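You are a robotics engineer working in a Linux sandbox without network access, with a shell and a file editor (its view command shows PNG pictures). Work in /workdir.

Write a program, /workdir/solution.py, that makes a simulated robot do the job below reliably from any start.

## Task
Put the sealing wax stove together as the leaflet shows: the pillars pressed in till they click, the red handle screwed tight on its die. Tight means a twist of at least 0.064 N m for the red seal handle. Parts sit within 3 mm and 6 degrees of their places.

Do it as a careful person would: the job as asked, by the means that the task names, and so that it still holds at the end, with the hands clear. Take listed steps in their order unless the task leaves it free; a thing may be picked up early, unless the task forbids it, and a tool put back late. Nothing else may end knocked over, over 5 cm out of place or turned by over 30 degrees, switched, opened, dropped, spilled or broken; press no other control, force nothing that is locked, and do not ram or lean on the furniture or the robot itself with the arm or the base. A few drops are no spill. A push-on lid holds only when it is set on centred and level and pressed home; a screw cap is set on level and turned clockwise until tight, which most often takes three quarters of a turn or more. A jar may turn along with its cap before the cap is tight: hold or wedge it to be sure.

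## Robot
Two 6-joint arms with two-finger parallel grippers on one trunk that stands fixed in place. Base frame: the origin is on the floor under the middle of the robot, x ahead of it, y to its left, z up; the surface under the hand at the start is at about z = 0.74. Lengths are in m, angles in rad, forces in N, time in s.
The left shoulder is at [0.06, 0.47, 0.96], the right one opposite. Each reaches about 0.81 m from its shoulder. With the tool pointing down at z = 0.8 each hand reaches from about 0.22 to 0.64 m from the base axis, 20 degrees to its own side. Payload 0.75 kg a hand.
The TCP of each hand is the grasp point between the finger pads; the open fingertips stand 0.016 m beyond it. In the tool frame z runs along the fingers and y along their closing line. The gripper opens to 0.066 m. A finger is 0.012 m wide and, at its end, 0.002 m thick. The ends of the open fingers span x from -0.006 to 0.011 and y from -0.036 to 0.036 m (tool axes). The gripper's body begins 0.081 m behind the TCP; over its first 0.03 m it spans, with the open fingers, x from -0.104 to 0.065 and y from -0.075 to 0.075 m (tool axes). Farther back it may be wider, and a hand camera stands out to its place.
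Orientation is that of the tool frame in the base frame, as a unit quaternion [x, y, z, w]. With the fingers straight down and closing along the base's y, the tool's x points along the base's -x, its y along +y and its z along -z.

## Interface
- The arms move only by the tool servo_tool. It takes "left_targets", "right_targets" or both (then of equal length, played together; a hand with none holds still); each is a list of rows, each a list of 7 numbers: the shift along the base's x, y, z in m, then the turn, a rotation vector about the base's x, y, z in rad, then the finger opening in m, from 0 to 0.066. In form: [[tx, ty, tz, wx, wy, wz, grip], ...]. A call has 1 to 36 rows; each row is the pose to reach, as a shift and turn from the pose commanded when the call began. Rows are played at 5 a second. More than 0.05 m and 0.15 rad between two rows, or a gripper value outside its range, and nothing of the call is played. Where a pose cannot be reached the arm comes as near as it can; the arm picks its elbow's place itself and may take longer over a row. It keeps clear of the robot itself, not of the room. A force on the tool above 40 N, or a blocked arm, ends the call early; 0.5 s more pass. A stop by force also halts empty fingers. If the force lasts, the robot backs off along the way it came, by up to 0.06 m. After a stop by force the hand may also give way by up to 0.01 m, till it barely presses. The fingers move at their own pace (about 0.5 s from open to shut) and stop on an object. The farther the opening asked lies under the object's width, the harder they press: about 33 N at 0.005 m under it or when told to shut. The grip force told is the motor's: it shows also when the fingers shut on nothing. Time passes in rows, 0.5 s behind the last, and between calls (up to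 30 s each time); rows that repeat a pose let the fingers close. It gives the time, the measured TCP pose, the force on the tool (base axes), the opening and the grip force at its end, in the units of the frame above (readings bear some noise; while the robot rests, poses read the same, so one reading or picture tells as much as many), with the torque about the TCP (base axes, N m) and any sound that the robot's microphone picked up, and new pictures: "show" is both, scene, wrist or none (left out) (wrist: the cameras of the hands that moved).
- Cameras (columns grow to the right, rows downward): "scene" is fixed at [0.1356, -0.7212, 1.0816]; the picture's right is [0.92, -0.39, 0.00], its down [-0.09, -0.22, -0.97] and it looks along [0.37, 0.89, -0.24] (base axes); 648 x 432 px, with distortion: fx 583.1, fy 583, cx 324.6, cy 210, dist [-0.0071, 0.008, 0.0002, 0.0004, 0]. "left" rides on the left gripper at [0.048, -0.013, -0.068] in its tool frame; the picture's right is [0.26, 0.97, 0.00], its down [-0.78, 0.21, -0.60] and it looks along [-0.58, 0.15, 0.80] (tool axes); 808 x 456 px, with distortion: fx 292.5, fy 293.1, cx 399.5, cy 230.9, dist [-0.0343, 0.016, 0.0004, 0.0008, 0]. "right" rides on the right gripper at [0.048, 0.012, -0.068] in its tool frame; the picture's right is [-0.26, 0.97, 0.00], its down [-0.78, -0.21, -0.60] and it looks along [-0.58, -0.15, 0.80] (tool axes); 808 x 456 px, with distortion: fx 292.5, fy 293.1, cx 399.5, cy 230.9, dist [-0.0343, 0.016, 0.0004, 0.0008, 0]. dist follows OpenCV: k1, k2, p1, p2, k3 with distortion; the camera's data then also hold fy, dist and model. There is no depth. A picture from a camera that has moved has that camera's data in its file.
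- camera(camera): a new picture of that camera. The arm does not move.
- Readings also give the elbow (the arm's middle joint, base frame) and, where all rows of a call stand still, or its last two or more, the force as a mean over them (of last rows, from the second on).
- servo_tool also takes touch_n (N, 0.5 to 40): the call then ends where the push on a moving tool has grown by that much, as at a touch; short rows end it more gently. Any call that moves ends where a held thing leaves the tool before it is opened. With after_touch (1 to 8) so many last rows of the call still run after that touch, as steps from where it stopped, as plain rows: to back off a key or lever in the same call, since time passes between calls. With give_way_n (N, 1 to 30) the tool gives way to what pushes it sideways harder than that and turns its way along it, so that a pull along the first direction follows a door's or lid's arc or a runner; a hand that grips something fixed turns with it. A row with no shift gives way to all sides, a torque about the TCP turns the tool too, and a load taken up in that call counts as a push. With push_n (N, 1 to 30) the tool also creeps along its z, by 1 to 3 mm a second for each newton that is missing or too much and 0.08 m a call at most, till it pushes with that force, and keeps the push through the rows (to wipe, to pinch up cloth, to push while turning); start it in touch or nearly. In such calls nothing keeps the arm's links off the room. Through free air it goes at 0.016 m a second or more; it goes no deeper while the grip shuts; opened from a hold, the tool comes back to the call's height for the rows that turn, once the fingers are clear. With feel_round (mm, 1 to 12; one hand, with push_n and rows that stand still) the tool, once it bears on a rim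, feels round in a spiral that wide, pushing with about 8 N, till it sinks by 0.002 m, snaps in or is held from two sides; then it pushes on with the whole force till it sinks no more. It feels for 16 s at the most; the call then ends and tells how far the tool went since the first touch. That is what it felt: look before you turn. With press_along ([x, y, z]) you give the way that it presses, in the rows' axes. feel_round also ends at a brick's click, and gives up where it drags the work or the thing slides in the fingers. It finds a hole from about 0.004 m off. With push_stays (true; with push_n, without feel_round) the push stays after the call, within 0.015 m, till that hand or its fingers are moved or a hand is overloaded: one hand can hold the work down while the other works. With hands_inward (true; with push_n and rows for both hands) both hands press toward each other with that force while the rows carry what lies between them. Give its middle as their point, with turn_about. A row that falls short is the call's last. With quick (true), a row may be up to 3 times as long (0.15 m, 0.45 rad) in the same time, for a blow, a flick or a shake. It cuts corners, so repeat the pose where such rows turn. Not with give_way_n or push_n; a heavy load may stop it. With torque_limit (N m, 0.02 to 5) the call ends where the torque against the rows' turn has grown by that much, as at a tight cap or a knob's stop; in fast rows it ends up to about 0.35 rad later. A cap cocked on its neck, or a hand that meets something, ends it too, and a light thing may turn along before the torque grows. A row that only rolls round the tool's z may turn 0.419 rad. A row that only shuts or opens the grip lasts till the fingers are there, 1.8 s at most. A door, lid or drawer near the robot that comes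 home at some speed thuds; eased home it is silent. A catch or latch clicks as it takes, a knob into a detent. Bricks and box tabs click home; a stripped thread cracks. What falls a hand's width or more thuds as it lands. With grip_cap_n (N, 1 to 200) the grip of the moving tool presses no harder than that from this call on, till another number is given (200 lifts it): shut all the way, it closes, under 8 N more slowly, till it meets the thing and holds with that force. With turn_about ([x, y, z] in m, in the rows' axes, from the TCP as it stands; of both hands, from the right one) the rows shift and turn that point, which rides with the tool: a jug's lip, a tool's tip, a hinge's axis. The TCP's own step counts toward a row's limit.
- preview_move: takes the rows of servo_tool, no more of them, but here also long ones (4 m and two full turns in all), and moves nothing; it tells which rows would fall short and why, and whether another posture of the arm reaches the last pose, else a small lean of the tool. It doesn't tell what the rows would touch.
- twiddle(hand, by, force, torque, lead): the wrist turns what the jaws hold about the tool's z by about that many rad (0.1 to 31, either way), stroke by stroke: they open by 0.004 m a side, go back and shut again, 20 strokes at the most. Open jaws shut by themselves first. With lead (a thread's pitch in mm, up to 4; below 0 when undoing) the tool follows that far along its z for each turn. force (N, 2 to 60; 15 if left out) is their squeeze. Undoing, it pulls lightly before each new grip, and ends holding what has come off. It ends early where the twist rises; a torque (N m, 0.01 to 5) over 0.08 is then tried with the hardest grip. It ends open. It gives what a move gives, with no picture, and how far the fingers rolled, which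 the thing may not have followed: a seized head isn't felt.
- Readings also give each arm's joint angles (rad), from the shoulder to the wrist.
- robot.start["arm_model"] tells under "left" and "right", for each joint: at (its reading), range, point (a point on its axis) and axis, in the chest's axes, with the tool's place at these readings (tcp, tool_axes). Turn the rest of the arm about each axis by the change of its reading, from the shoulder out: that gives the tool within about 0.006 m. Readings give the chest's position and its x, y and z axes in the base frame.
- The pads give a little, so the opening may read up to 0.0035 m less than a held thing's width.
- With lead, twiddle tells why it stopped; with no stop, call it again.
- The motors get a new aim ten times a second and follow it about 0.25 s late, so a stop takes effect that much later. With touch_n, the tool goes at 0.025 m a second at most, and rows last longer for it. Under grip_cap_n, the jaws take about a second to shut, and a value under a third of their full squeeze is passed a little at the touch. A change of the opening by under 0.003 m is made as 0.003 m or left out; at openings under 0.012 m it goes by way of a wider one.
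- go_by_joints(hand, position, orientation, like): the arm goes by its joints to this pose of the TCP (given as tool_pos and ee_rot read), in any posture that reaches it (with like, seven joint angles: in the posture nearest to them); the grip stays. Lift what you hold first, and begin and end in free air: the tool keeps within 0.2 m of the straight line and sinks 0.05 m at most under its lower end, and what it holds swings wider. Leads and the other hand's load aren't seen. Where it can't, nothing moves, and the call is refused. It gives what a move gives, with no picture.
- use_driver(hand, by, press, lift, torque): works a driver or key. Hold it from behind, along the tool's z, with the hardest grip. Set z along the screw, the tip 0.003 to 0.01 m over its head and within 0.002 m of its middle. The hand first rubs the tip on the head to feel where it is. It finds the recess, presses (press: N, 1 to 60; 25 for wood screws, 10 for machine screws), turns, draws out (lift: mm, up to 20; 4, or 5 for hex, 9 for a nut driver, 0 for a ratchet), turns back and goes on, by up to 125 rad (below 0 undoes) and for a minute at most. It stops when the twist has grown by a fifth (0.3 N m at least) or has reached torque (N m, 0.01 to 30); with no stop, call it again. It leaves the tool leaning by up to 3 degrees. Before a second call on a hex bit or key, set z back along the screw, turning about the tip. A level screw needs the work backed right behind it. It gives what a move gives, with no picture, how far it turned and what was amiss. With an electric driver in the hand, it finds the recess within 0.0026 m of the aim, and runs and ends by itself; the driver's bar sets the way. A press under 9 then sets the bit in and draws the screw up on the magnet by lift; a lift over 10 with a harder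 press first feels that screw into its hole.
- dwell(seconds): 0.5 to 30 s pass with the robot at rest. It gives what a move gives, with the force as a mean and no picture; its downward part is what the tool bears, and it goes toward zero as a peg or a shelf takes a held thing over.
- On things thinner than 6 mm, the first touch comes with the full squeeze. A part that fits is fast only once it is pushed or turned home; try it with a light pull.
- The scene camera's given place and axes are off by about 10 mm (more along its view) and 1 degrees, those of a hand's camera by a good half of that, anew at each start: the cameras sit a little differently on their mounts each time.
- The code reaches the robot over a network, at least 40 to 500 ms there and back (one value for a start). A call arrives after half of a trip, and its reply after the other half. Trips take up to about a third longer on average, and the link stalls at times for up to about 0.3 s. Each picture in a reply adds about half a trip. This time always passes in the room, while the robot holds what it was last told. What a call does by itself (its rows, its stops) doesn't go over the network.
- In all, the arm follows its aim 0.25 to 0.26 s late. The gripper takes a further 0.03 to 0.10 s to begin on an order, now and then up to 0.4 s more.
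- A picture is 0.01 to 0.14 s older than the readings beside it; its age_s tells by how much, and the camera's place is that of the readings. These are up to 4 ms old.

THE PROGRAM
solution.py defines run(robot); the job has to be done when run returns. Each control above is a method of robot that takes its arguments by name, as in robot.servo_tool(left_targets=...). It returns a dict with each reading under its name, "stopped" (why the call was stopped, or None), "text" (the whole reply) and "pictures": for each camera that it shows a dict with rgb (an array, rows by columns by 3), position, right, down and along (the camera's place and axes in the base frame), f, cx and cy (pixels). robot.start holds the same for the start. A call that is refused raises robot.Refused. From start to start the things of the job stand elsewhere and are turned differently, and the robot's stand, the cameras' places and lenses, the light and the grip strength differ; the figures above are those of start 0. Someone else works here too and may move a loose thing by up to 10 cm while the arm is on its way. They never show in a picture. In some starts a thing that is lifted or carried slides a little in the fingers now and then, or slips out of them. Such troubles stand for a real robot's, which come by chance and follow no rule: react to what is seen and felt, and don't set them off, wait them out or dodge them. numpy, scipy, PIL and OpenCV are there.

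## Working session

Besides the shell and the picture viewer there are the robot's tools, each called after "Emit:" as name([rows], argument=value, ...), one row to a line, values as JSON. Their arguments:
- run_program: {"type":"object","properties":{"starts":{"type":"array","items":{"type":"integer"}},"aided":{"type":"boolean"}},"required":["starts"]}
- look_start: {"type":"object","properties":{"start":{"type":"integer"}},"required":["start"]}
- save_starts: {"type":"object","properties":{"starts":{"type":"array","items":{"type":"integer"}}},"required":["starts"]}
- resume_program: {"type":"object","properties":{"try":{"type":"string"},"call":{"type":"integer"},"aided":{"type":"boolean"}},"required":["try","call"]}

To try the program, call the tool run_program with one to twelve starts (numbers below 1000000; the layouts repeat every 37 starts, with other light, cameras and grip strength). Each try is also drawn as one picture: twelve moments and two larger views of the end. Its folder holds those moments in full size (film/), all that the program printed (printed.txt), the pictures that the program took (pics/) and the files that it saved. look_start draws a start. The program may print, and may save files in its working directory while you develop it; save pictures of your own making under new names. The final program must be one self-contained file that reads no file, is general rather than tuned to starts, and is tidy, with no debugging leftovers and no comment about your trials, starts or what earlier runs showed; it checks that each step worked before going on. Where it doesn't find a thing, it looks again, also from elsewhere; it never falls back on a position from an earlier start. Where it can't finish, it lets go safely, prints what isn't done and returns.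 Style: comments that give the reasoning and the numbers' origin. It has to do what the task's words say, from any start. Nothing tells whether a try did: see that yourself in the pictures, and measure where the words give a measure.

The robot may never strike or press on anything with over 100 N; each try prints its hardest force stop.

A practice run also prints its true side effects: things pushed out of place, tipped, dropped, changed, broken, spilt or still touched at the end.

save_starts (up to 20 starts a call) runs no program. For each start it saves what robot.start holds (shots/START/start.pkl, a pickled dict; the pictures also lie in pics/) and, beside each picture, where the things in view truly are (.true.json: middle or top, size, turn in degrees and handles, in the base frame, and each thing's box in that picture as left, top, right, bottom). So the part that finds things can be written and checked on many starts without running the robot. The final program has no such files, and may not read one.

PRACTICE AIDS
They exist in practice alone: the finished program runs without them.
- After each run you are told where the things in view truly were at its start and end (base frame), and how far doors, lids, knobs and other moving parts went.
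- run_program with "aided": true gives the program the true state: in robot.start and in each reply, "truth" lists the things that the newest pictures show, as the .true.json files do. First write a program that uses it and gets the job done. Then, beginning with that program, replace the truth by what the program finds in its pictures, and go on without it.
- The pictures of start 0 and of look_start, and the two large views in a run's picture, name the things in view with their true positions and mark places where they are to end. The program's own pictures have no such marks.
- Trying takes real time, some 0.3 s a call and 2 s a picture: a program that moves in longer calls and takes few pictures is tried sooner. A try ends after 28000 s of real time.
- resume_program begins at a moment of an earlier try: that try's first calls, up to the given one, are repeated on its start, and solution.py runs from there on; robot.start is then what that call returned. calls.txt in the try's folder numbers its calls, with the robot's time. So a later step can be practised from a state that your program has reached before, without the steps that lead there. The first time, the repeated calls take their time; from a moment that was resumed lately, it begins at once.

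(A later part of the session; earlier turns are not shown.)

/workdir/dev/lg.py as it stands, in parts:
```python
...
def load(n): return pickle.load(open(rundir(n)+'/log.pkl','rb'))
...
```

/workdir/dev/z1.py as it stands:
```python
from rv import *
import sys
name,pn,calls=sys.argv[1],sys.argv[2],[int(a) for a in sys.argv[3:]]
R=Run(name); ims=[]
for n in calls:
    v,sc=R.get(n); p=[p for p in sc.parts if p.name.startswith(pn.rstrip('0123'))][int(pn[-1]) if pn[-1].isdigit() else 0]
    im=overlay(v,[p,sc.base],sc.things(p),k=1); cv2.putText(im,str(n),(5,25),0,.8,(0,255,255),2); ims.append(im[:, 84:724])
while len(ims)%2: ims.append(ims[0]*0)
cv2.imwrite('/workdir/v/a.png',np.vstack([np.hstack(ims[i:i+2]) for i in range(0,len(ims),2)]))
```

Emit:
run_program(starts=[34,27,15,19,14,16,20,21,23,25,28,29], aided=true)

```text
start 34: the program ran to its end; ended at 583 s after 380 calls; force stops 0; side effects: none; picture: runs/022_start34/film.png
truly, at the start (base frame, m): tea light middle [0.486, 0.445, 0.756], turned 67.0 degrees; copper hob plate middle [0.415, 0.19, 0.761], turned -90.0 degrees; wax melting spoon middle [0.494, -0.192, 0.754], turned -60.0 degrees; square brass seal die middle [0.596, -0.217, 0.76], turned 109.0 degrees; brass pillar middle [0.475, 0.29, 0.78], turned 90.0 degrees; brass pillar middle [0.475, 0.35, 0.78], turned 90.0 degrees; brass pillar middle [0.545, 0.29, 0.78], turned 90.0 degrees; brass pillar middle [0.545, 0.35, 0.78], turned 90.0 degrees; red seal handle middle [0.363, -0.148, 0.759], turned 159.0 degrees; wax project board middle [0.505, 0.1, 0.75], turned -90.0 degrees; walnut stove base middle [0.555, 0.08, 0.784], turned -90.0 degrees
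truly, at the end (base frame, m): tea light middle [0.551, 0.132, 0.765], turned -46.0 degrees; copper hob plate middle [0.55, 0.132, 0.812], turned -89.0 degrees; wax melting spoon middle [0.551, 0.088, 0.814], turned -89.0 degrees; square brass seal die middle [0.528, 0.012, 0.768], turned 178.0 degrees; brass pillar middle [0.571, 0.154, 0.787], turned 94.0 degrees; brass pillar middle [0.529, 0.153, 0.787], turned 73.0 degrees; brass pillar middle [0.572, 0.112, 0.787], turned 78.0 degrees; brass pillar middle [0.53, 0.111, 0.787], turned 62.0 degrees; red seal handle middle [0.528, 0.012, 0.807], turned -124.0 degrees; wax project board middle [0.505, 0.1, 0.75], turned -90.0 degrees; keepsake box middle [0.515, -0.635, 0.755], turned -90.0 degrees
Mishap: a part is no longer in its place
The stove is assembled.

start 27: the program ran to its end; ended at 641 s after 323 calls; force stops 0; side effects: none; picture: runs/022_start27/film.png
truly, at the start (base frame, m): tea light middle [0.354, 0.336, 0.757], turned 116.0 degrees; copper hob plate middle [0.415, 0.24, 0.761], turned -90.0 degrees; wax melting spoon middle [0.387, -0.014, 0.754], turned -34.0 degrees; square brass seal die middle [0.518, -0.181, 0.76], turned -6.0 degrees; brass pillar middle [0.475, 0.34, 0.78], turned 90.0 degrees; brass pillar middle [0.475, 0.4, 0.78], turned 90.0 degrees; brass pillar middle [0.545, 0.34, 0.78], turned 90.0 degrees; brass pillar middle [0.545, 0.4, 0.78], turned 90.0 degrees; red seal handle middle [0.523, 0.002, 0.759], turned -29.0 degrees; wax project board middle [0.505, 0.15, 0.75], turned -90.0 degrees; walnut stove base middle [0.555, 0.13, 0.784], turned -90.0 degrees
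truly, at the end (base frame, m): tea light middle [0.555, 0.18, 0.765], turned 73.0 degrees; copper hob plate middle [0.555, 0.18, 0.812], turned -90.0 degrees; wax melting spoon middle [0.556, 0.134, 0.814], turned -90.0 degrees; square brass seal die middle [0.53, 0.06, 0.768], turned 87.0 degrees; brass pillar middle [0.576, 0.201, 0.787], turned 75.0 degrees; brass pillar middle [0.534, 0.201, 0.787], turned 75.0 degrees; brass pillar middle [0.576, 0.159, 0.787], turned 78.0 degrees; brass pillar middle [0.534, 0.159, 0.787], turned 75.0 degrees; red seal handle middle [0.53, 0.06, 0.807], turned -129.0 degrees; wax project board middle [0.505, 0.15, 0.75], turned -90.0 degrees; keepsake box middle [0.515, -0.585, 0.755], turned -90.0 degrees; toy cube middle [0.377, -0.685, 0.761], turned -78.0 degrees; folded red t-shirt middle [0.551, -0.587, 0.775], turned -89.0 degrees; walnut stove base middle [0.555, 0.13, 0.784], turned -90.0 degrees; folded green t-shirt middle [0.558, -0.586, 0.754], turned -91.0 degrees
The stove is assembled.

start 15: the program ran to its end; ended at 520 s after 328 calls; force stops 0; side effects: none; picture: runs/022_start15/film.png
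truly, at the start (base frame, m): tea light middle [0.32, 0.031, 0.757], turned 145.0 degrees; copper hob plate middle [0.365, 0.14, 0.761], turned -90.0 degrees; wax melting spoon middle [0.314, -0.165, 0.75], turned -34.0 degrees; square brass seal die middle [0.442, -0.175, 0.76], turned 32.0 degrees; brass pillar middle [0.425, 0.24, 0.78], turned 90.0 degrees; brass pillar middle [0.425, 0.3, 0.78], turned 90.0 degrees; brass pillar middle [0.495, 0.24, 0.78], turned 90.0 degrees; brass pillar middle [0.495, 0.3, 0.78], turned 90.0 degrees; red seal handle middle [0.63, -0.228, 0.755], turned 26.0 degrees; walnut stove base middle [0.505, 0.03, 0.784], turned -90.0 degrees; wax project board middle [0.455, 0.05, 0.75], turned -90.0 degrees; wax stove leaflet middle [0.743, 0.082, 0.873], turned -91.0 degrees
truly, at the end (base frame, m): tea light middle [0.505, 0.08, 0.765], turned 153.0 degrees; copper hob plate middle [0.504, 0.08, 0.812], turned -90.0 degrees; wax melting spoon middle [0.504, 0.035, 0.814], turned -90.0 degrees; square brass seal die middle [0.48, -0.04, 0.768], turned -3.0 degrees; brass pillar middle [0.484, 0.101, 0.787], turned 80.0 degrees; brass pillar middle [0.526, 0.059, 0.787], turned 76.0 degrees; brass pillar middle [0.484, 0.059, 0.787], turned 60.0 degrees; red seal handle middle [0.48, -0.04, 0.807], turned 101.0 degrees; wax project board middle [0.455, 0.05, 0.75], turned -90.0 degrees
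The stove is assembled.

start 19: the program ran to its end; ended at 660 s after 382 calls; force stops 0; side effects: none; picture: runs/022_start19/film.png
truly, at the start (base frame, m): tea light middle [0.363, 0.427, 0.757], turned -107.0 degrees; copper hob plate middle [0.365, 0.19, 0.761], turned -90.0 degrees; wax melting spoon middle [0.431, -0.155, 0.754], turned 83.0 degrees; square brass seal die middle [0.277, -0.073, 0.753], turned -89.0 degrees; brass pillar middle [0.425, 0.29, 0.78], turned 90.0 degrees; brass pillar middle [0.425, 0.35, 0.78], turned 90.0 degrees; brass pillar middle [0.495, 0.29, 0.78], turned 90.0 degrees; brass pillar middle [0.495, 0.35, 0.78], turned 90.0 degrees; red seal handle middle [0.628, -0.127, 0.755], turned -12.0 degrees; walnut stove base middle [0.505, 0.08, 0.784], turned -90.0 degrees; wax project board middle [0.455, 0.1, 0.75], turned -90.0 degrees; wax stove leaflet middle [0.771, 0.19, 0.873], turned -84.0 degrees
truly, at the end (base frame, m): tea light middle [0.504, 0.131, 0.765], turned -144.0 degrees; copper hob plate middle [0.505, 0.131, 0.812], turned -90.0 degrees; wax melting spoon middle [0.505, 0.086, 0.814], turned -90.0 degrees; square brass seal die middle [0.48, 0.01, 0.768], turned 177.0 degrees; brass pillar middle [0.526, 0.151, 0.787], turned 90.0 degrees; brass pillar middle [0.484, 0.151, 0.787], turned 76.0 degrees; brass pillar middle [0.526, 0.109, 0.787], turned 97.0 degrees; brass pillar middle [0.484, 0.109, 0.787], turned 58.0 degrees; red seal handle middle [0.48, 0.01, 0.807], turned 177.0 degrees; wax project board middle [0.455, 0.1, 0.75], turned -90.0 degrees; keepsake box middle [0.465, -0.635, 0.755], turned -90.0 degrees; folded red t-shirt middle [0.5, -0.637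, 0.775], turned -89.0 degrees; walnut stove base middle [0.505, 0.08, 0.784], turned -90.0 degrees; folded green t-shirt middle [0.508, -0.636, 0.754], turned -91.0 degrees
Mishap: the tea light slipped out of the fingers
Mishap: the hob slipped out of the fingers
The stove is assembled.

start 14: the program ran to its end; ended at 498 s after 325 calls; force stops 0; side effects: none; picture: runs/022_start14/film.png
truly, at the start (base frame, m): tea light middle [0.342, 0.413, 0.757], turned 136.0 degrees; copper hob plate middle [0.365, 0.19, 0.761], turned -90.0 degrees; wax melting spoon middle [0.317, -0.116, 0.75], turned -38.0 degrees; square brass seal die middle [0.484, -0.062, 0.76], turned 103.0 degrees; brass pillar middle [0.425, 0.29, 0.78], turned 90.0 degrees; brass pillar middle [0.425, 0.35, 0.78], turned 90.0 degrees; brass pillar middle [0.495, 0.29, 0.78], turned 90.0 degrees; brass pillar middle [0.495, 0.35, 0.78], turned 90.0 degrees; red seal handle middle [0.596, -0.048, 0.759], turned -61.0 degrees; wax project board middle [0.455, 0.1, 0.75], turned -90.0 degrees; walnut stove base middle [0.505, 0.08, 0.784], turned -90.0 degrees
truly, at the end (base frame, m): tea light middle [0.505, 0.13, 0.765], turned 104.0 degrees; copper hob plate middle [0.505, 0.131, 0.812], turned -90.0 degrees; wax melting spoon middle [0.506, 0.085, 0.814], turned -90.0 degrees; square brass seal die middle [0.479, 0.01, 0.768], turned 176.0 degrees; brass pillar middle [0.526, 0.151, 0.787], turned 90.0 degrees; brass pillar middle [0.484, 0.151, 0.787], turned 75.0 degrees; brass pillar middle [0.526, 0.109, 0.787], turned 75.0 degrees; brass pillar middle [0.484, 0.109, 0.787], turned 60.0 degrees; red seal handle middle [0.479, 0.01, 0.807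], turned 147.0 degrees; wax project board middle [0.455, 0.1, 0.75], turned -90.0 degrees; keepsake box middle [0.465, -0.635, 0.755], turned -90.0 degrees; folded red t-shirt middle [0.5, -0.637, 0.775], turned -89.0 degrees; walnut stove base middle [0.505, 0.08, 0.784], turned -90.0 degrees; folded green t-shirt middle [0.508, -0.636, 0.754], turned -91.0 degrees
The stove is assembled.

start 16: the program ran to its end; ended at 505 s after 445 calls; force stops 0; side effects: none; picture: runs/022_start16/film.png
truly, at the start (base frame, m): tea light middle [0.341, 0.276, 0.757], turned -111.0 degrees; copper hob plate middle [0.365, 0.14, 0.761], turned -90.0 degrees; wax melting spoon middle [0.306, -0.116, 0.751], turned 123.0 degrees; square brass seal die middle [0.602, -0.101, 0.76], turned -98.0 degrees; brass pillar middle [0.425, 0.24, 0.78], turned 90.0 degrees; brass pillar middle [0.425, 0.3, 0.78], turned 90.0 degrees; brass pillar middle [0.495, 0.24, 0.78], turned 90.0 degrees; brass pillar middle [0.495, 0.3, 0.78], turned 90.0 degrees; red seal handle middle [0.512, -0.299, 0.755], turned -140.0 degrees; wax project board middle [0.455, 0.05, 0.75], turned -90.0 degrees; walnut stove base middle [0.505, 0.03, 0.784], turned -90.0 degrees
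truly, at the end (base frame, m): copper hob plate middle [0.51, 0.078, 0.812], turned -91.0 degrees; wax melting spoon middle [0.508, 0.033, 0.814], turned -91.0 degrees; square brass seal die middle [0.599, -0.137, 0.759], turned -113.0 degrees; brass pillar middle [0.49, 0.099, 0.787], turned 59.0 degrees; brass pillar middle [0.531, 0.056, 0.787], turned 103.0 degrees; brass pillar middle [0.489, 0.057, 0.787], turned 58.0 degrees; red seal handle middle [0.511, -0.297, 0.754], turned 135.0 degrees; wax project board middle [0.455, 0.05, 0.75], turned -90.0 degrees
Mishap: the die slipped out of the fingers
Mishap: the die can't be got hold of
Mishap: the die can't be got hold of
Mishap: the die can't be got hold of
Mishap: the die can't be got hold of
Mishap: the die can't be got hold of
Mishap: the die can't be got hold of
Mishap: the die can't be got hold of
Not done: die, handle.

start 20: the program ran to its end; ended at 676 s after 409 calls; force stops 0; side effects: none; picture: runs/022_start20/film.png
truly, at the start (base frame, m): tea light middle [0.372, 0.254, 0.757], turned 49.0 degrees; copper hob plate middle [0.365, 0.14, 0.761], turned -90.0 degrees; wax melting spoon middle [0.45, -0.153, 0.754], turned 81.0 degrees; square brass seal die middle [0.313, -0.081, 0.76], turned -158.0 degrees; brass pillar middle [0.425, 0.24, 0.78], turned 90.0 degrees; brass pillar middle [0.425, 0.3, 0.78], turned 90.0 degrees; brass pillar middle [0.495, 0.24, 0.78], turned 90.0 degrees; brass pillar middle [0.495, 0.3, 0.78], turned 90.0 degrees; red seal handle middle [0.569, -0.303, 0.755], turned -53.0 degrees; wax project board middle [0.455, 0.05, 0.75], turned -90.0 degrees; walnut stove base middle [0.505, 0.03, 0.784], turned -90.0 degrees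; wax stove leaflet middle [0.755, 0.075, 0.873], turned -97.0 degrees
truly, at the end (base frame, m): copper hob plate middle [0.505, 0.079, 0.812], turned -91.0 degrees; wax melting spoon middle [0.504, 0.034, 0.814], turned -91.0 degrees; square brass seal die middle [0.479, -0.041, 0.768], turned -94.0 degrees; brass pillar middle [0.526, 0.058, 0.787], turned 77.0 degrees; brass pillar middle [0.484, 0.058, 0.787], turned 60.0 degrees; red seal handle middle [0.479, -0.041, 0.807], turned -94.0 degrees; wax project board middle [0.455, 0.05, 0.75], turned -90.0 degrees
Mishap: the die didn't go into its place
The stove is assembled.

start 21: the program ran to its end; ended at 535 s after 334 calls; force stops 0; side effects: none; picture: runs/022_start21/film.png
truly, at the start (base frame, m): tea light middle [0.388, 0.02, 0.757], turned 43.0 degrees; copper hob plate middle [0.365, 0.14, 0.761], turned -90.0 degrees; wax melting spoon middle [0.449, -0.244, 0.754], turned -108.0 degrees; square brass seal die middle [0.516, -0.267, 0.76], turned 82.0 degrees; brass pillar middle [0.425, 0.24, 0.78], turned 90.0 degrees; brass pillar middle [0.425, 0.3, 0.78], turned 90.0 degrees; brass pillar middle [0.495, 0.24, 0.78], turned 90.0 degrees; brass pillar middle [0.495, 0.3, 0.78], turned 90.0 degrees; red seal handle middle [0.624, -0.089, 0.754], turned -76.0 degrees; wax project board middle [0.455, 0.05, 0.75], turned -90.0 degrees; walnut stove base middle [0.505, 0.03, 0.784], turned -90.0 degrees
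truly, at the end (base frame, m): tea light middle [0.504, 0.08, 0.765], turned 63.0 degrees; copper hob plate middle [0.504, 0.081, 0.812], turned -90.0 degrees; wax melting spoon middle [0.504, 0.035, 0.814], turned -90.0 degrees; square brass seal die middle [0.479, -0.039, 0.768], turned 87.0 degrees; brass pillar middle [0.525, 0.102, 0.787], turned 89.0 degrees; brass pillar middle [0.483, 0.102, 0.787], turned 60.0 degrees; brass pillar middle [0.525, 0.06, 0.787], turned 75.0 degrees; brass pillar middle [0.483, 0.06, 0.787], turned 76.0 degrees; red seal handle middle [0.479, -0.039, 0.807], turned -77.0 degrees; wax project board middle [0.455, 0.05, 0.75], turned -90.0 degrees
The stove is assembled.

start 23: the program ran to its end; ended at 474 s after 293 calls; force stops 0; side effects: none; picture: runs/022_start23/film.png
truly, at the start (base frame, m): tea light middle [0.368, 0.307, 0.757], turned 27.0 degrees; copper hob plate middle [0.365, 0.14, 0.761], turned -90.0 degrees; wax melting spoon middle [0.547, -0.3, 0.75], turned 151.0 degrees; square brass seal die middle [0.605, -0.059, 0.76], turned 49.0 degrees; brass pillar middle [0.425, 0.24, 0.78], turned 90.0 degrees; brass pillar middle [0.425, 0.3, 0.78], turned 90.0 degrees; brass pillar middle [0.495, 0.24, 0.78], turned 90.0 degrees; brass pillar middle [0.495, 0.3, 0.78], turned 90.0 degrees; red seal handle middle [0.405, -0.251, 0.759], turned -36.0 degrees; wax project board middle [0.455, 0.05, 0.75], turned -90.0 degrees; walnut stove base middle [0.505, 0.03, 0.784], turned -90.0 degrees
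truly, at the end (base frame, m): tea light middle [0.504, 0.081, 0.765], turned -36.0 degrees; copper hob plate middle [0.504, 0.081, 0.812], turned -90.0 degrees; wax melting spoon middle [0.505, 0.037, 0.814], turned -90.0 degrees; square brass seal die middle [0.479, -0.039, 0.768], turned -4.0 degrees; brass pillar middle [0.525, 0.102, 0.787], turned 60.0 degrees; brass pillar middle [0.483, 0.102, 0.787], turned 86.0 degrees; brass pillar middle [0.525, 0.06, 0.787], turned 76.0 degrees; brass pillar middle [0.483, 0.06, 0.787], turned 59.0 degrees; red seal handle middle [0.479, -0.039, 0.807], turned -163.0 degrees; wax project board middle [0.455, 0.05, 0.75], turned -90.0 degrees
The stove is assembled.

start 25: the program ran to its end; ended at 1107 s after 600 calls; force stops 0; side effects: none; picture: runs/022_start25/film.png
truly, at the start (base frame, m): tea light middle [0.458, 0.374, 0.757], turned -32.0 degrees; copper hob plate middle [0.365, 0.14, 0.761], turned -90.0 degrees; wax melting spoon middle [0.341, -0.107, 0.754], turned 23.0 degrees; square brass seal die middle [0.438, -0.262, 0.76], turned -87.0 degrees; brass pillar middle [0.425, 0.24, 0.78], turned 90.0 degrees; brass pillar middle [0.425, 0.3, 0.78], turned 90.0 degrees; brass pillar middle [0.495, 0.24, 0.78], turned 90.0 degrees; brass pillar middle [0.495, 0.3, 0.78], turned 90.0 degrees; red seal handle middle [0.624, -0.076, 0.757], turned 50.0 degrees; wax project board middle [0.455, 0.05, 0.75], turned -90.0 degrees; walnut stove base middle [0.505, 0.03, 0.784], turned -90.0 degrees
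truly, at the end (base frame, m): copper hob plate middle [0.257, 0.36, 0.744], turned -131.0 degrees; wax melting spoon middle [0.341, -0.107, 0.754], turned 23.0 degrees; square brass seal die middle [0.438, -0.262, 0.76], turned -87.0 degrees; brass pillar middle [0.483, 0.102, 0.787], turned 73.0 degrees; brass pillar middle [0.525, 0.06, 0.787], turned 87.0 degrees; brass pillar middle [0.483, 0.06, 0.787], turned 87.0 degrees; red seal handle middle [0.716, -0.096, 0.752], turned 8.0 degrees; wax project board middle [0.455, 0.05, 0.75], turned -90.0 degrees
Mishap: the hob can't be brought over its place
Mishap: the hob is not to be found
Mishap: the hob is not to be found
Mishap: the hob is not to be found
Mishap: the hob is not to be found
Mishap: the hob is not to be found
Mishap: the hob is not to be found
Mishap: the hob is not to be found
Not done: hob, spoon, die, handle.

start 28: the program ran to its end; ended at 509 s after 317 calls; force stops 0; side effects: none; picture: runs/022_start28/film.png
truly, at the start (base frame, m): tea light middle [0.362, 0.291, 0.757], turned 33.0 degrees; copper hob plate middle [0.365, 0.14, 0.761], turned -90.0 degrees; wax melting spoon middle [0.378, -0.188, 0.758], turned -168.0 degrees; square brass seal die middle [0.317, -0.067, 0.76], turned 0.0 degrees; brass pillar middle [0.425, 0.24, 0.78], turned 90.0 degrees; brass pillar middle [0.425, 0.3, 0.78], turned 90.0 degrees; brass pillar middle [0.495, 0.24, 0.78], turned 90.0 degrees; brass pillar middle [0.495, 0.3, 0.78], turned 90.0 degrees; red seal handle middle [0.344, -0.022, 0.759], turned 24.0 degrees; wax project board middle [0.455, 0.05, 0.75], turned -90.0 degrees; walnut stove base middle [0.505, 0.03, 0.784], turned -90.0 degrees
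truly, at the end (base frame, m): tea light middle [0.504, 0.081, 0.765], turned -18.0 degrees; copper hob plate middle [0.504, 0.08, 0.812], turned -90.0 degrees; wax melting spoon middle [0.504, 0.035, 0.814], turned -91.0 degrees; square brass seal die middle [0.48, -0.04, 0.768], turned -93.0 degrees; brass pillar middle [0.525, 0.101, 0.787], turned 90.0 degrees; brass pillar middle [0.483, 0.101, 0.787], turned 84.0 degrees; brass pillar middle [0.525, 0.059, 0.787], turned 74.0 degrees; brass pillar middle [0.483, 0.059, 0.787], turned 59.0 degrees; red seal handle middle [0.48, -0.04, 0.807], turned -56.0 degrees; wax project board middle [0.455, 0.05, 0.75], turned -90.0 degrees
The stove is assembled.

start 29: the program ran to its end; ended at 531 s after 321 calls; force stops 0; side effects: none; picture: runs/022_start29/film.png
truly, at the start (base frame, m): tea light middle [0.422, 0.354, 0.757], turned -105.0 degrees; copper hob plate middle [0.365, 0.14, 0.761], turned -90.0 degrees; wax melting spoon middle [0.353, -0.148, 0.754], turned 93.0 degrees; square brass seal die middle [0.317, -0.022, 0.76], turned -19.0 degrees; brass pillar middle [0.425, 0.24, 0.78], turned 90.0 degrees; brass pillar middle [0.425, 0.3, 0.78], turned 90.0 degrees; brass pillar middle [0.495, 0.24, 0.78], turned 90.0 degrees; brass pillar middle [0.495, 0.3, 0.78], turned 90.0 degrees; red seal handle middle [0.6, -0.111, 0.759], turned 62.0 degrees; walnut stove base middle [0.505, 0.03, 0.784], turned -90.0 degrees; wax project board middle [0.455, 0.05, 0.75], turned -90.0 degrees
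truly, at the end (base frame, m): tea light middle [0.503, 0.081, 0.765], turned -96.0 degrees; copper hob plate middle [0.505, 0.08, 0.812], turned -90.0 degrees; wax melting spoon middle [0.504, 0.034, 0.814], turned -90.0 degrees; square brass seal die middle [0.479, -0.039, 0.768], turned -93.0 degrees; brass pillar middle [0.525, 0.102, 0.787], turned 60.0 degrees; brass pillar middle [0.483, 0.102, 0.787], turned 60.0 degrees; brass pillar middle [0.525, 0.06, 0.787], turned 76.0 degrees; brass pillar middle [0.483, 0.06, 0.787], turned 60.0 degrees; red seal handle middle [0.479, -0.039, 0.807], turned 112.0 degrees; wax project board middle [0.455, 0.05, 0.75], turned -90.0 degrees
The stove is assembled.
```

```bash
cd /workdir/dev; grep -n "STEP die" /workdir/runs/022_start16/log.txt | head -2; awk '/STEP die/{f=1} f' /workdir/runs/022_start16/log.txt | grep -v "^[0-9]* move\|^[0-9]* look" | cut -c1-170 | head -40; grep WRENCH /workdir/runs/022_*/log.txt | cut -c19-120
```

```text
298:219 --- STEP die t 269.2
330:239 --- STEP die t 293.6
219 --- STEP die t 269.2
219 PLAN die right 1.9 direct lean 35 side -0 spare 9
222    sight die True 150/0.70 moved [-0.1 -0.3  0.3  0.3 -0.1 -0.9] at [  97. -130.   14.] t0 true [  97. -131.   13.] t0 y-98.0
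224    sight die True 208/0.71 moved [-0.2 -0.3 -0.   0.2  0.4  0.7] at [  97. -131.   14.] t0 true [  97. -131.   13.] t0 y-98.0
226    sight die True 256/0.70 moved [-0.2  0.1  0.2 -0.1  0.   0. ] at [  97. -131.   14.] t0 true [  97. -131.   13.] t0 y-98.0
228    sight die True 256/0.70 moved [ 0.1  0.6 -0.   0.3  0.   0.1] at [  97. -130.   14.] t0 true [  97. -131.   13.] t0 y-98.0
229 grip r t283 off [-0.1 -0.4  0.4 -0.2 -0.   0.1] F [-15.8, -7.4, 1.0] g23.2 q [ 0.5  1.1  0.7  0.5  1.  -1.3]
231    held 153/0.60 slid [ 1.2 -0.2 -1.   0.2  2.7  0.9] miss [118.8 -57.7  24.9] 6.8 true [  94. -133.   47.] t1 y-98.0
232    !! None stopped in row 4 (right hand): the held thing left the tool; the commanded pose is now the measured one 
232 TROUBLE the die slipped out of the fingers
232 --- recover
233 grip r t289 off [-0.   0.1  0.  -0.1  0.1  0. ] F [-2.4, -0.3, -0.1] g11.9 q [ 0.5  0.6  1.2  0.3  1.1 -0.9]
234 --- inspect
238    sight hob True 193/0.75 moved [-0.   0.8 -0.1 -0.1 -0.8 -0.3] at [ 5. 49. 64.] t1 miss [ 0.   0.8 -0.1] 0.7 true [ 5. 48. 65.] t0 y-91.0
239    sight spoon True 278/0.65 moved [-0.7  1.3  0.2  0.1 -0.1  0. ] at [ 3.  5. 67.] t0 miss [-0.6  1.1  0.2] 0.2 true [ 3.  3. 67.] t0 y-91.0
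239 --- STEP die t 293.6
239 scan 5.1s die 1.90 OK d0.26 [  89. -164.   12.]
239 PLAN die !! none
242    sight die True 137/0.74 moved [ 0.2 -0.5 -0.1  0.8  1.3 -0.9] at [  94. -166.   12.] t90 true [  94. -167.   12.] t90 y-113.0
242 PLAN die !! none
245    sight die True 143/0.69 moved [ 1.  -0.6 -1.5 -0.5 -0.   0.4] at [  95. -167.   11.] t89 true [  94. -167.   12.] t90 y-113.0
245 PLAN die !! none
248    sight die True 141/0.70 moved [-0.2  0.2  0.4  0.5  1.2  1.1] at [  95. -167.   11.] t91 true [  94. -167.   12.] t90 y-113.0
248 PLAN die !! none
251    sight die True 144/0.71 moved [-0.5  0.3  0.8 -0.1 -1.  -1.2] at [  94. -167.   12.] t90 true [  94. -167.   12.] t90 y-113.0
251 PLAN die !! none
254    sight die True 143/0.71 moved [ 0.5 -0.3 -0.8 -0.3  0.   0.1] at [  95. -167.   11.] t90 true [  94. -167.   12.] t90 y-113.0
254 PLAN die !! none
257    sight die True 141/0.69 moved [-0.2 -0.   0.1  0.4  0.9  1.3] at [  95. -167.   11.] t91 true [  94. -167.   12.] t90 y-113.0
257 PLAN die !! none
260    sight die True 144/0.78 moved [-0.2  0.8  0.4  0.5 -0.7 -1.4] at [  94. -166.   12.] t90 true [  94. -167.   12.] t90 y-113.0
260 PLAN die !! none
263    sight die True 143/0.72 moved [ 0.5 -0.8 -0.7 -0.7 -0.   0.4] at [  95. -167.   11.] t90 true [  94. -167.   12.] t90 y-113.0
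263 TROUBLE the die can't be got hold of
263 --- recover
264 grip r t322 off [ 0.  -0.   0.1  0.  -0.1  0.1] F [8.1, 5.0, -0.1] g65.6 q [ 0.6  0.9  0.9 -0.1  1.  -0. ]
265 --- inspect
268    sight hob True 161/0.70 moved [ 0.3  1.2 -0.3  0.1 -0.3  0. ] at [ 5. 50. 63.] t0 miss [ 0.2  1.2 -0.4] 0.2 true [ 5. 48. 65.] t0 y-91.0
269    sight spoon True 291/0.59 moved [-0.3  1.8 -0.2  0.6  0.3  0.6] at [ 4.  6. 66.] t1 miss [-0.4  1.8 -0.3] 0.9 true [ 3.  3. 67.] t0 y-91.0
269 --- STEP die t 325.6
start14/log.txt:317 WRENCH True 0.10 0.24
start15/log.txt:320 WRENCH True 0.18 0.31
start19/log.txt:374 WRENCH True 0.13 0.32
start20/log.txt:401 WRENCH True 0.12 0.11 0.11 0.06 0.21
start21/log.txt:326 WRENCH True 0.25
start23/log.txt:285 WRENCH True 0.28
start27/log.txt:315 WRENCH True 0.16 0.22
start28/log.txt:299 WRENCH False 0.07 0.07 0.17 0.11 0.07 0.10 0.12 0.09 0.09 0.13
start28/log.txt:309 WRENCH True 0.19
start29/log.txt:313 WRENCH True 0.15 0.20
start34/log.txt:337 WRENCH True 0.13 0.17 0.14 0.19
```

```bash
cd /workdir/dev; awk '/STEP hob/{f=1} f' /workdir/runs/022_start25/log.txt | cut -c1-170 | head -62
```

```text
159 --- STEP hob t 211.3
159 PLAN hob left 0.2 direct lean 15 side 0 spare 5
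160 move l t215 off [ 1.2 -1.1 -0.1 -0.  -0.3  0.2] F [2.3, -3.3, -1.6] g65.8 q [-1.   0.4  1.8  0.3  0.8 -1.2]
161 look 182/0.76 inn [ 0.3  0.   0.4  0.   0.  -0.1] base 127/0.83 [-0.1  1.  -0.4  0.2]
161    sight hob True 420/0.73 moved [ 0.4  0.1 -0.3 -0.1  0.2 -0. ] at [-140.  110.   14.] t0 true [-140.  110.   14.] t0 y-90.0
162 move l t217 off [-1.4  0.2  1.1  0.1  0.1 -0.1] F [-2.5, 2.1, -1.6] g65.8 q [-0.9  0.5  1.8  0.3  0.7 -1.2]
163 look 168/0.65 inn [ 0.1 -0.1  0.3  0.   0.   0. ] base 146/0.76 [-1.2  0.9  0.3  0.1]
163    sight hob True 600/0.77 moved [-0.2  0.1  0.3 -0.2  0.1 -0.1] at [-140.  110.   14.] t0 true [-140.  110.   14.] t0 y-90.0
164 move l t220 off [-0.9 -0.1  1.8  0.   0.2 -0. ] F [-0.9, 1.4, -1.2] g65.8 q [-0.9  0.6  1.8  0.4  0.6 -1.2]
165 look 145/0.73 inn [ 0.2 -0.5  0.4 -0.1 -0.1  0. ] base 155/0.87 [-1.7  0.8  0.   0.1]
165    sight hob True 737/0.76 moved [-0.4 -0.   0.2  0.1 -0.   0.1] at [-140.  110.   15.] t0 true [-140.  110.   14.] t0 y-90.0
166 move l t222 off [-0.7  0.2 -0.1  0.2  0.1 -0.1] F [-2.9, 3.3, -2.4] g65.8 q [-0.9  0.6  1.8  0.4  0.6 -1.2]
167 look 155/0.72 inn [-0.5  0.4 -0.3  0.1  0.1 -0. ] base 150/0.89 [-1.3  1.   0.2  0.2]
167    sight hob True 750/0.77 moved [ 0.  -0.2 -0.   0.  -0.2  0.1] at [-140.  110.   15.] t0 true [-140.  110.   14.] t0 y-90.0
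168 grip l t224 off [ 0.4 -0.2  0.4 -0.1 -0.1 -0. ] F [-0.6, 0.0, 0.7] g55.3 q [-0.9  0.6  1.8  0.4  0.6 -1.2]
169 move l t226 off [-0.1  0.2 -1.4  0.2  0.2 -0. ] F [0.2, 0.0, -8.4] g55.3 q [-0.9  0.5  1.8  0.3  0.7 -1.2]
170 look 182/0.69 inn [ 0.1  0.1  0.2  0.1 -0.  -0.1] base 102/0.83 [-0.8  0.8  0.2 -0. ]
170    held 704/0.74 slid [-0.4  0.1 -0.4 -0.2 -0.2 -0.1] miss [-139.2   59.9  -10.4] 0.6 true [-140.  111.   54.] t1 y-90.0
171 move l t230 off [ 1.3  1.1 -0.   0.2  0.2  0.1] F [3.4, -3.1, -2.3] g55.3 q [-0.8  0.8  1.   0.2  1.1 -0.9]
172 look 141/0.96 inn [ 0.3  0.2 -0.   0.1 -0.1 -0.1] base 470/0.65 [-1.   1.2  0.   0.2]
172    held 602/0.71 slid [-30.1   5.3   8.3   0.9  32.2  -9.8] miss [31.8  6.6 32.1] 33.7 true [ 1. 52. 97.] t0 y-90.0
173 move l t237 off [-0.3  0.1 -2.2  0.4  0.1  0.2] F [-4.1, 1.5, -3.7] g55.3 q [-0.4  0.7  1.4 -1.   0.9  1.9]
174 look 51/0.48 inn [-0. -0.  0. -0.  0.  0.] base 565/0.46 [-1.   1.2  0.   0.2]
174    held 626/0.77 slid [ 0.9  0.2  0.1 -0.7  1.1  7.1] miss [-3.4  0.6 29.3] 7.1 true [-0. 80. 79.] t32 y173.0
175 move l t243 off [-0.3 -1.3 -1.   0.1 -0.4  0. ] F [0.7, 0.4, -1.7] g55.3 q [-0.5 -0.5  2.3  0.   1.2 -0. ]
176 move r t246 off [-2.2  1.7  2.9  0.1 -0.2 -0.3] F [-8.8, -9.3, -3.2] g66.0 q [0.8 0.7 1.  0.1 1.2 0.1]
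177 look 246/0.95 inn [-1.8  1.2  0.7  0.3  0.1  0.2] base 470/0.87 [-0.6  0.9 -0.2  0.2]
178 move r t250 off [-2.  -0.2 -0.7  0.   0.2  0.3] F [2.1, 0.1, 2.3] g66.0 q [ 0.5 -0.5  2.2  0.1  1.3  0. ]
179 move l t254 off [-0.6  1.5 -1.4  0.2 -0.  -0.2] F [-7.4, 2.8, -1.2] g55.3 q [-0.4  0.7  1.4 -1.   0.9  1.8]
180 look 39/0.30 inn [-0. -0.  0. -0.  0.  0.] base 590/0.45 [-0.6  0.9 -0.2  0.2]
180    held 624/0.77 slid [ 0.   0.1 -0.   0.1 -0.   0.1] miss [-0.6  1.6 31.5] 0.4 true [-0. 80. 80.] t33 y177.0
181 move l t259 off [-0.1  0.4  0.8 -0.1 -0.2 -0. ] F [-0.7, 1.7, -1.7] g55.3 q [-0.5 -0.5  2.3  0.   1.2 -0. ]
182 move r t262 off [-0.2 -0.3  1.3  0.2 -0.2  0.3] F [5.2, 6.8, 1.8] g66.0 q [0.8 0.7 1.  0.1 1.2 0. ]
183 look 228/0.94 inn [ 0.1  0.2 -0.3  0.  -0.1 -0.1] base 501/0.87 [-0.8  0.8  0.1  0.2]
184 move r t266 off [ 1.8  1.9 -1.1 -0.1  0.3  0.3] F [0.8, 2.1, 0.6] g66.0 q [ 0.5 -0.4  2.2  0.1  1.3  0. ]
185 move l t269 off [-0.5  0.3 -1.8  0.3  0.1 -0.1] F [-3.8, 1.2, -1.3] g55.3 q [-0.4  0.7  1.4 -1.   0.9  1.8]
186 look 34/0.55 inn [ 1.5  0.   0.1 -0.  -0.2  0.4] base 580/0.44 [-0.8  0.8  0.1  0.2]
186    held 623/0.77 slid [ 0.3 -0.3 -0.3  0.1 -0.   0.1] miss [ 0.9  0.7 31.2] 0.4 true [-0. 79. 80.] t33 y177.0
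187 move l t274 off [ 1.7 -0.1 -0.8  0.1 -0.  -0.2] F [1.8, -0.6, -2.9] g55.3 q [-0.5 -0.5  2.3  0.   1.2  0. ]
188 move r t278 off [-2.  -1.3 -2.3 -0.1 -0.   0.4] F [-2.2, -1.6, -1.6] g66.0 q [0.8 0.7 1.1 0.1 1.2 0. ]
189 look 242/0.94 inn [-0.2 -0.1  0.  -0.   0.   0. ] base 500/0.88 [-0.7  1.1 -0.1  0.2]
189 TROUBLE the hob can't be brought over its place
189 --- recover
190 grip r t279 off [ 0.2 -0.   0.2 -0.  -0.  -0. ] F [-0.3, -0.2, -1.1] g66.0 q [0.8 0.7 1.1 0.1 1.2 0. ]
191 move r t280 off [-0.1 -1.  -1.7 -0.3  0.1  0.1] F [3.3, 4.5, -4.8] g66.0 q [0.8 0.6 1.1 0.1 1.2 0. ]
191 --- inspect
192 move r t282 off [-0.2 -1.3  0.7 -0.1 -0.   0.1] F [-1.3, -0.3, -0.6] g66.0 q [0.8 0.8 1.  0.1 1.1 0. ]
193 look 169/0.93 inn [-0.2  0.5  0.4  0.2 -0.   0.1] base 523/0.86 [-0.9  0.7  0.1  0.2]
193 --- STEP hob t 281.8
193 PLAN hob left 0.1 direct lean 15 side 0 spare 5
194 move r t286 off [ 0.3  0.5  0.2  0.2 -0.   0.3] F [0.7, 0.3, -1.1] g66.0 q [ 0.5 -0.5  2.2  0.1  1.3  0. ]
195    !! thud None 
195 move l t289 off [-0.8 -1.6  0.8 -0.  -0.  -0.2] F [5.0, -5.5, 1.3] g66.0 q [-0.8  0.7  1.   0.2  1.3 -0.9]
196 look 217/0.96 inn [ 0.4  0.6  0.   0.1 -0.1 -0. ] base 332/0.75 [-0.7  1.3 -0.6  0.2]
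196    held 607/0.86 slid [10.3 -1.5  5.3  0.2  7.2 -8.6] miss [ 3.3  3.7 87.9] 41.5 true [-248.  330.   -3.] t8 y-131.0
196    sight hob True 617/0.86 moved [36.8 10.8 40.7 -3.7 39.8 11.3] at [  3.  55. 151.] t40 true [-248.  330.   -3.] t8 y-131.0
196 PLAN hob left 2.0 direct lean 55 side 1 spare 5
197 move l t292 off [ 1.7  0.7  3.4 -0.3  0.1 -0.2] F [-3.4, 3.0, -1.4] g66.0 q [-0.8  0.8  0.6  0.2  1.6 -1. ]
198 look 175/0.93 inn [ 0.   0.3  0.3  0.  -0.1 -0. ] base 123/0.87 [-1.   1.1  0.   0.2]
198    held 600/0.18 slid [-0.  0.  0.  0.  0.  0.] miss [  7.7   8.1 146. ] 45.6 true [-248.  330.   -3.] t8 y-131.0
198    sight hob False 658/0.20 moved [ 3.6  5.6 58.4  0.2  0.  10.8] at [  8.  60. 210.] t40 true [-248.  330.   -3.] t8 y-131.0
198 scan 1.9s hob 1.19  d0.39 [ 187. -114.   24.]
```

```bash
cd /workdir/dev; python z1.py 022_start25 hob 170 172 174 196; grep -B9 -A3 "TROUBLE the die" /workdir/runs/022_start20/log.txt | cut -c1-150 | head -16;  awk '/STEP die/{f=1} f' /workdir/runs/022_start20/log.txt | grep -E "held|PLAN" | head -16 | cut -c1-150; awk '/WRENCH/{f=1} f' /workdir/runs/022_start34/log.txt | grep -E "sight|PLAN|STEP|TROUB|look" | cut -c1-170 | head -12
```

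```text
246 move r t349 off [-0.9  2.6  6.8  0.3 -0.   0.1] F [-11.9, -12.4, 0.9] g23.0 q [ 0.8  0.9  1.  -0.2  1.   0.9]
247 look 85/0.88 inn [-0.1  0.2 -0.   0.   0.  -0. ] base 470/0.83 [ 0.8  0.9  1.5 -0.3]
247    held 176/0.72 slid [ 0.6  0.3 -0.6 -0.6  0.2 -0.8] miss [-3.4 -1.1 12.4] 1.3 true [-28. -71.  34.] t2 y-177.0
248 move r t352 off [-0.7  2.8  4.9  0.4 -0.3 -0.1] F [5.4, 5.7, -0.6] g23.0 q [ 0.8  1.   0.9 -0.2  1.1  1. ]
249 look 85/0.87 inn [ 0.1  0.1  0.1  0.  -0.   0.1] base 550/0.77 [ 0.6  0.9  1.8 -0.3]
249    held 175/0.67 slid [-0.2 -0.2  0.2  0.4  0.1 -0.1] miss [ 3.5  1.3 10.1] 0.2 true [-22. -68.  32.] t2 y-178.0
250 move r t355 off [ 1.   1.4  4.4  0.4 -0.2  0.1] F [2.2, 2.8, 1.2] g23.0 q [ 0.8  1.   1.  -0.2  1.   1. ]
251 look 85/0.86 inn [-0.1 -0.   0.   0.   0.  -0.1] base 479/0.76 [ 0.8  0.8  1.4 -0.2]
251    held 173/0.72 slid [ 0.   0.1 -0.1 -0.2 -0.2  0.1] miss [-1.7  0.2 10.3] 0.8 true [-27. -70.  32.] t2 y-178.0
251 TROUBLE the die didn't go into its place
251 --- recover
252 move r t357 off [-1.8 -1.4 -2.9 -0.3  0.4 -0.3] F [0.7, 2.0, -8.5] g23.0 q [ 0.8  0.9  0.9 -0.2  1.1  1. ]
253 look 79/0.91 inn [ 0.1 -0.2  0.1 -0.1 -0.   0. ] base 621/0.86 [ 1.1  0.6  1.1 -0.3]
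211 PLAN die right 0.6 direct lean 15 side 2 spare 9
223    held 180/0.73 slid [-0.  -0.2 -0.4  1.  -1.5  0.7] miss [-167.9  -45.8   29.5] 20.8 true [-194. -115.   52.] t1 y-158.0
225    held 178/0.71 slid [-0.2 -0.1  0.2 -0.   1.  -0.3] miss [-0.3 -0.8 34.8] 1.5 true [-25. -71.  56.] t2 y-179.0
227    held 177/0.71 slid [-0.1 -0.3  0.1  1.  -0.3  0.7] miss [-0.2  0.6 12.7] 1.4 true [-25. -69.  34.] t1 y-179.0
229    held 130/0.68 slid [-0.5 -0.2  0.5  0.1 -0.1  0.5] miss [0.6 1.1 9.6] 0.3 true [-25. -69.  32.] t2 y-178.0
231    held 128/0.68 slid [-0.3 -0.   0.3 -0.3  0.3  0.2] miss [0.4 1.9 9.1] 0.8 true [-26. -68.  31.] t2 y-178.0
233    held 131/0.66 slid [ 0.3  0.  -0.4  0.3  0.3 -0.1] miss [-0.5 -1.7  9.6] 0.3 true [-26. -71.  31.] t1 y-178.0
235    held 129/0.67 slid [-0.1 -0.1  0.1  0.3  0.2  0.3] miss [0.1 0.3 9.4] 0.9 true [-26. -69.  31.] t2 y-178.0
237    held 176/0.71 slid [ 0.5  0.2 -0.5 -0.4 -0.1 -0.9] miss [-2.1 -0.2 10.2] 1.2 true [-27. -70.  32.] t2 y-177.0
239    held 128/0.68 slid [-0.7 -0.2  0.8 -0.3 -0.   0.7] miss [2.2 2.8 9. ] 1.1 true [-24. -67.  31.] t2 y-179.0
241    held 135/0.70 slid [ 0.5  0.1 -0.6  0.7  0.1 -0.1] miss [-0.9 -1.8 10. ] 0.7 true [-26. -71.  32.] t1 y-178.0
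243    held 124/0.69 slid [-0.6 -0.2  0.7 -0.2  0.3  0.5] miss [0.7 1.  8.9] 0.9 true [-25. -69.  31.] t2 y-177.0
245    held 126/0.72 slid [ 0.4  0.1 -0.4  0.2  0.2 -0.2] miss [0.  0.5 9.3] 0.2 true [-26. -69.  31.] t2 y-177.0
247    held 176/0.72 slid [ 0.6  0.3 -0.6 -0.6  0.2 -0.8] miss [-3.4 -1.1 12.4] 1.3 true [-28. -71.  34.] t2 y-177.0
249    held 175/0.67 slid [-0.2 -0.2  0.2  0.4  0.1 -0.1] miss [ 3.5  1.3 10.1] 0.2 true [-22. -68.  32.] t2 y-178.0
251    held 173/0.72 slid [ 0.   0.1 -0.1 -0.2 -0.2  0.1] miss [-1.7  0.2 10.3] 0.8 true [-27. -70.  32.] t2 y-178.0
341 look 141/0.96 inn [ 0.1  0.2  0.  -0.  -0.   0.1] base 409/0.79 [-3.1  2.9  0.2  1.3]
342 look 141/0.96 inn [ 0.   0.   0.1 -0.  -0.   0. ] base 409/0.79 [-3.1  3.   0.3  1.3]
342    sight hob True 285/0.80 moved [ 0.1 -0.1 -0.2 -0.1 -0.  -1.1] at [-4. 53. 64.] t0 miss [ 0.1 -0.2 -0.3] 1.1 true [-4. 52. 65.] t0 y-90.0
343 look 141/0.96 inn [-0.  0.  0.  0.  0.  0.] base 411/0.79 [-3.1  3.1  0.3  1.3]
343    sight spoon True 333/0.60 moved [-1.5 -1.   4.   3.5 21.3  3.5] at [-2.  8. 67.] t21 miss [-4.7 -0.3  3.6] 21.8 true [-5.  6. 69.] t22 y-88.0
345 look 167/0.99 inn [-0.1  0.1 -0.1  0.   0.  -0.1] base 270/0.81 [-2.9  2.8 -0.1  1.2]
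346 look 167/0.99 inn [ 0.  0.  0.  0. -0. -0.] base 276/0.83 [-3.   2.9 -0.1  1.2]
346    sight spoon True 344/0.69 moved [-1.8 -1.3  5.2  2.6 21.3  0.9] at [-4.  7. 69.] t21 miss [-5.4 -0.8  4.5] 21.5 true [-5.  6. 69.] t22 y-88.0
350 look 150/0.96 inn [ 0.2  0.  -0.2  0.  -0.1 -0.1] base 381/0.81 [-2.9  2.4 -0.2  1.2]
351 look 150/0.96 inn [ 0.  0. -0. -0. -0. -0.] base 387/0.81 [-2.9  2.4 -0.3  1.2]
351    sight hob True 318/0.74 moved [-0.  -0.1 -0.3 -0.2 -0.2 -1.1] at [-4. 52. 64.] t0 miss [-0.  -0.1 -0.2] 1.1 true [-4. 52. 65.] t0 y-90.0
351 --- STEP spoon t 542.2
```

View /workdir/v/a.png

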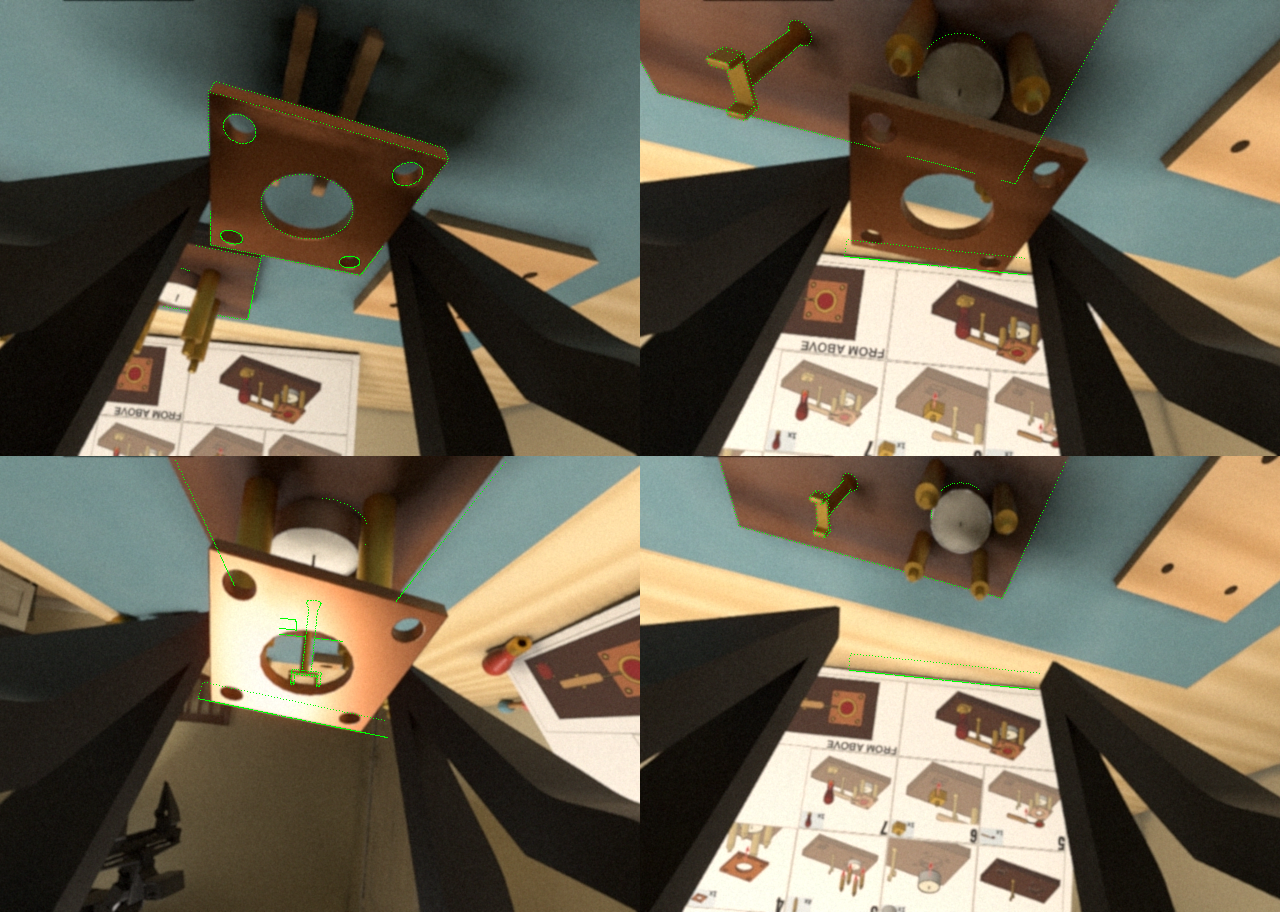

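```bash
cd /workdir/dev; cat z2.py; python z2.py '022_*' 2>&1 | tail -14; python - <<'EOF'
import pickle
b,rec=pickle.load(open('/workdir/runs/022_start34/log.pkl','rb'))
last=None
for k,r in enumerate(rec):
    for t in r[2].get('truth') or []:
        if 'spoon' in t['name']:
            s=(round(t['tilt']/4),round(t['centre'][2]*500))
            if s!=last: print(k,r[0],t['centre'],t['tilt'],t['yaw'])
            last=s
EOF
grep -nE "STEP|STROKES|TWIST" /workdir/runs/022_start34/log.txt | cut -c1-80 | sed -n 7,24p
```

```text
import sys,glob,re,collections
out=collections.defaultdict(list)
for f in sorted(sum((glob.glob('/workdir/runs/%s/log.txt'%a) for a in sys.argv[1:]),[])):
    part=None;n=0
    for l in open(f):
        if 'STEP' in l:
            if part: out[part].append(n)
            part=l.split('STEP')[1].split(' t ')[0].strip();n=0
        m=re.search(r'held .* miss \[([^\]]*)\]',l)
        if m:
            x,y,z=map(float,m.group(1).split())
            if abs(x)<12 and abs(y)<12 and z<22: n+=1
    out[part].append(n)
for k,v in out.items(): print(k,' '.join(str(max(a-1,0)) for a in v))
tea light 1 1 1 0 1 1 2 1 4 3 1 1 1
pillar 1 1 2 2 1 1 1 1 3 2 2 1 2 2 1 1 1 2 1 2 1 2 1 1 1 1 1 1 2 1 1 1 1 1 2 2 2 1 1 4 1 1 2 2 2 1 2 1
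hob 1 2 1 0 1 1 1 1 0 0 0 0 0 0 0 0 1 1 1 1
spoon 1 3 1 1 1 1 1 1 1 1 1 1
die 3 1 0 0 0 0 0 0 0 0 1 12 7 1 1 1 2 1 2
handle 1 1 1 1 1 1 1 1 2 1
0 start [0.494, -0.192, 0.754] 6 -60.0
173 servo_tool [0.494, -0.193, 0.795] 6 -59.0
175 servo_tool [0.402, 0.012, 0.774] 7 -120.0
177 servo_tool [0.4, 0.01, 0.755] 6 -120.0
178 servo_tool [0.4, 0.01, 0.754] 6 -120.0
191 servo_tool [0.401, 0.01, 0.795] 6 -121.0
193 servo_tool [0.553, 0.089, 0.851] 1 -89.0
195 servo_tool [0.552, 0.088, 0.83] 1 -89.0
197 servo_tool [0.552, 0.087, 0.82] 1 -89.0
199 servo_tool [0.553, 0.087, 0.816] 1 -89.0
200 servo_tool [0.552, 0.087, 0.814] 0 -89.0
337 servo_tool [0.55, 0.086, 0.816] 22 -88.0
363 servo_tool [0.548, 0.087, 0.851] 26 -89.0
365 servo_tool [0.553, 0.088, 0.848] 1 -89.0
367 servo_tool [0.551, 0.088, 0.829] 1 -89.0
369 servo_tool [0.553, 0.087, 0.821] 0 -89.0
371 servo_tool [0.55, 0.088, 0.816] 2 -89.0
372 servo_tool [0.551, 0.088, 0.814] 0 -89.0
212:164 --- STEP spoon t 207.2
268:202 --- STEP die t 265.2
300:223 --- STEP handle t 295.1
329:242 STROKES left 95 lean 40
339:250 TWIST -0.11 true [-27. -68.  64.] t0 y144.0
347:256 TWIST -0.02 true [-26. -68.  63.] t1 y49.0
355:262 TWIST -0.12 true [-26. -67.  63.] t1 y-47.0
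363:268 TWIST 0.07 true [-26. -68.  63.] t1 y-141.0
371:274 TWIST 0.03 true [-26. -68.  62.] t0 y127.0
379:280 TWIST -0.05 true [-26. -68.  62.] t1 y32.0
387:286 TWIST -0.08 true [-26. -68.  62.] t1 y-62.0
395:292 TWIST -0.12 true [-26. -68.  61.] t1 y-158.0
403:298 TWIST -0.13 true [-26. -68.  61.] t0 y107.0
411:304 TWIST -0.05 true [-26. -68.  61.] t1 y12.0
419:310 TWIST -0.07 true [-26. -68.  60.] t0 y-82.0
427:316 TWIST 0.15 true [-26. -68.  60.] t0 y-124.0
435:322 TWIST 0.15 true [-26. -68.  60.] t0 y-124.0
443:328 TWIST 0.22 true [-26. -68.  60.] t0 y-124.0
```

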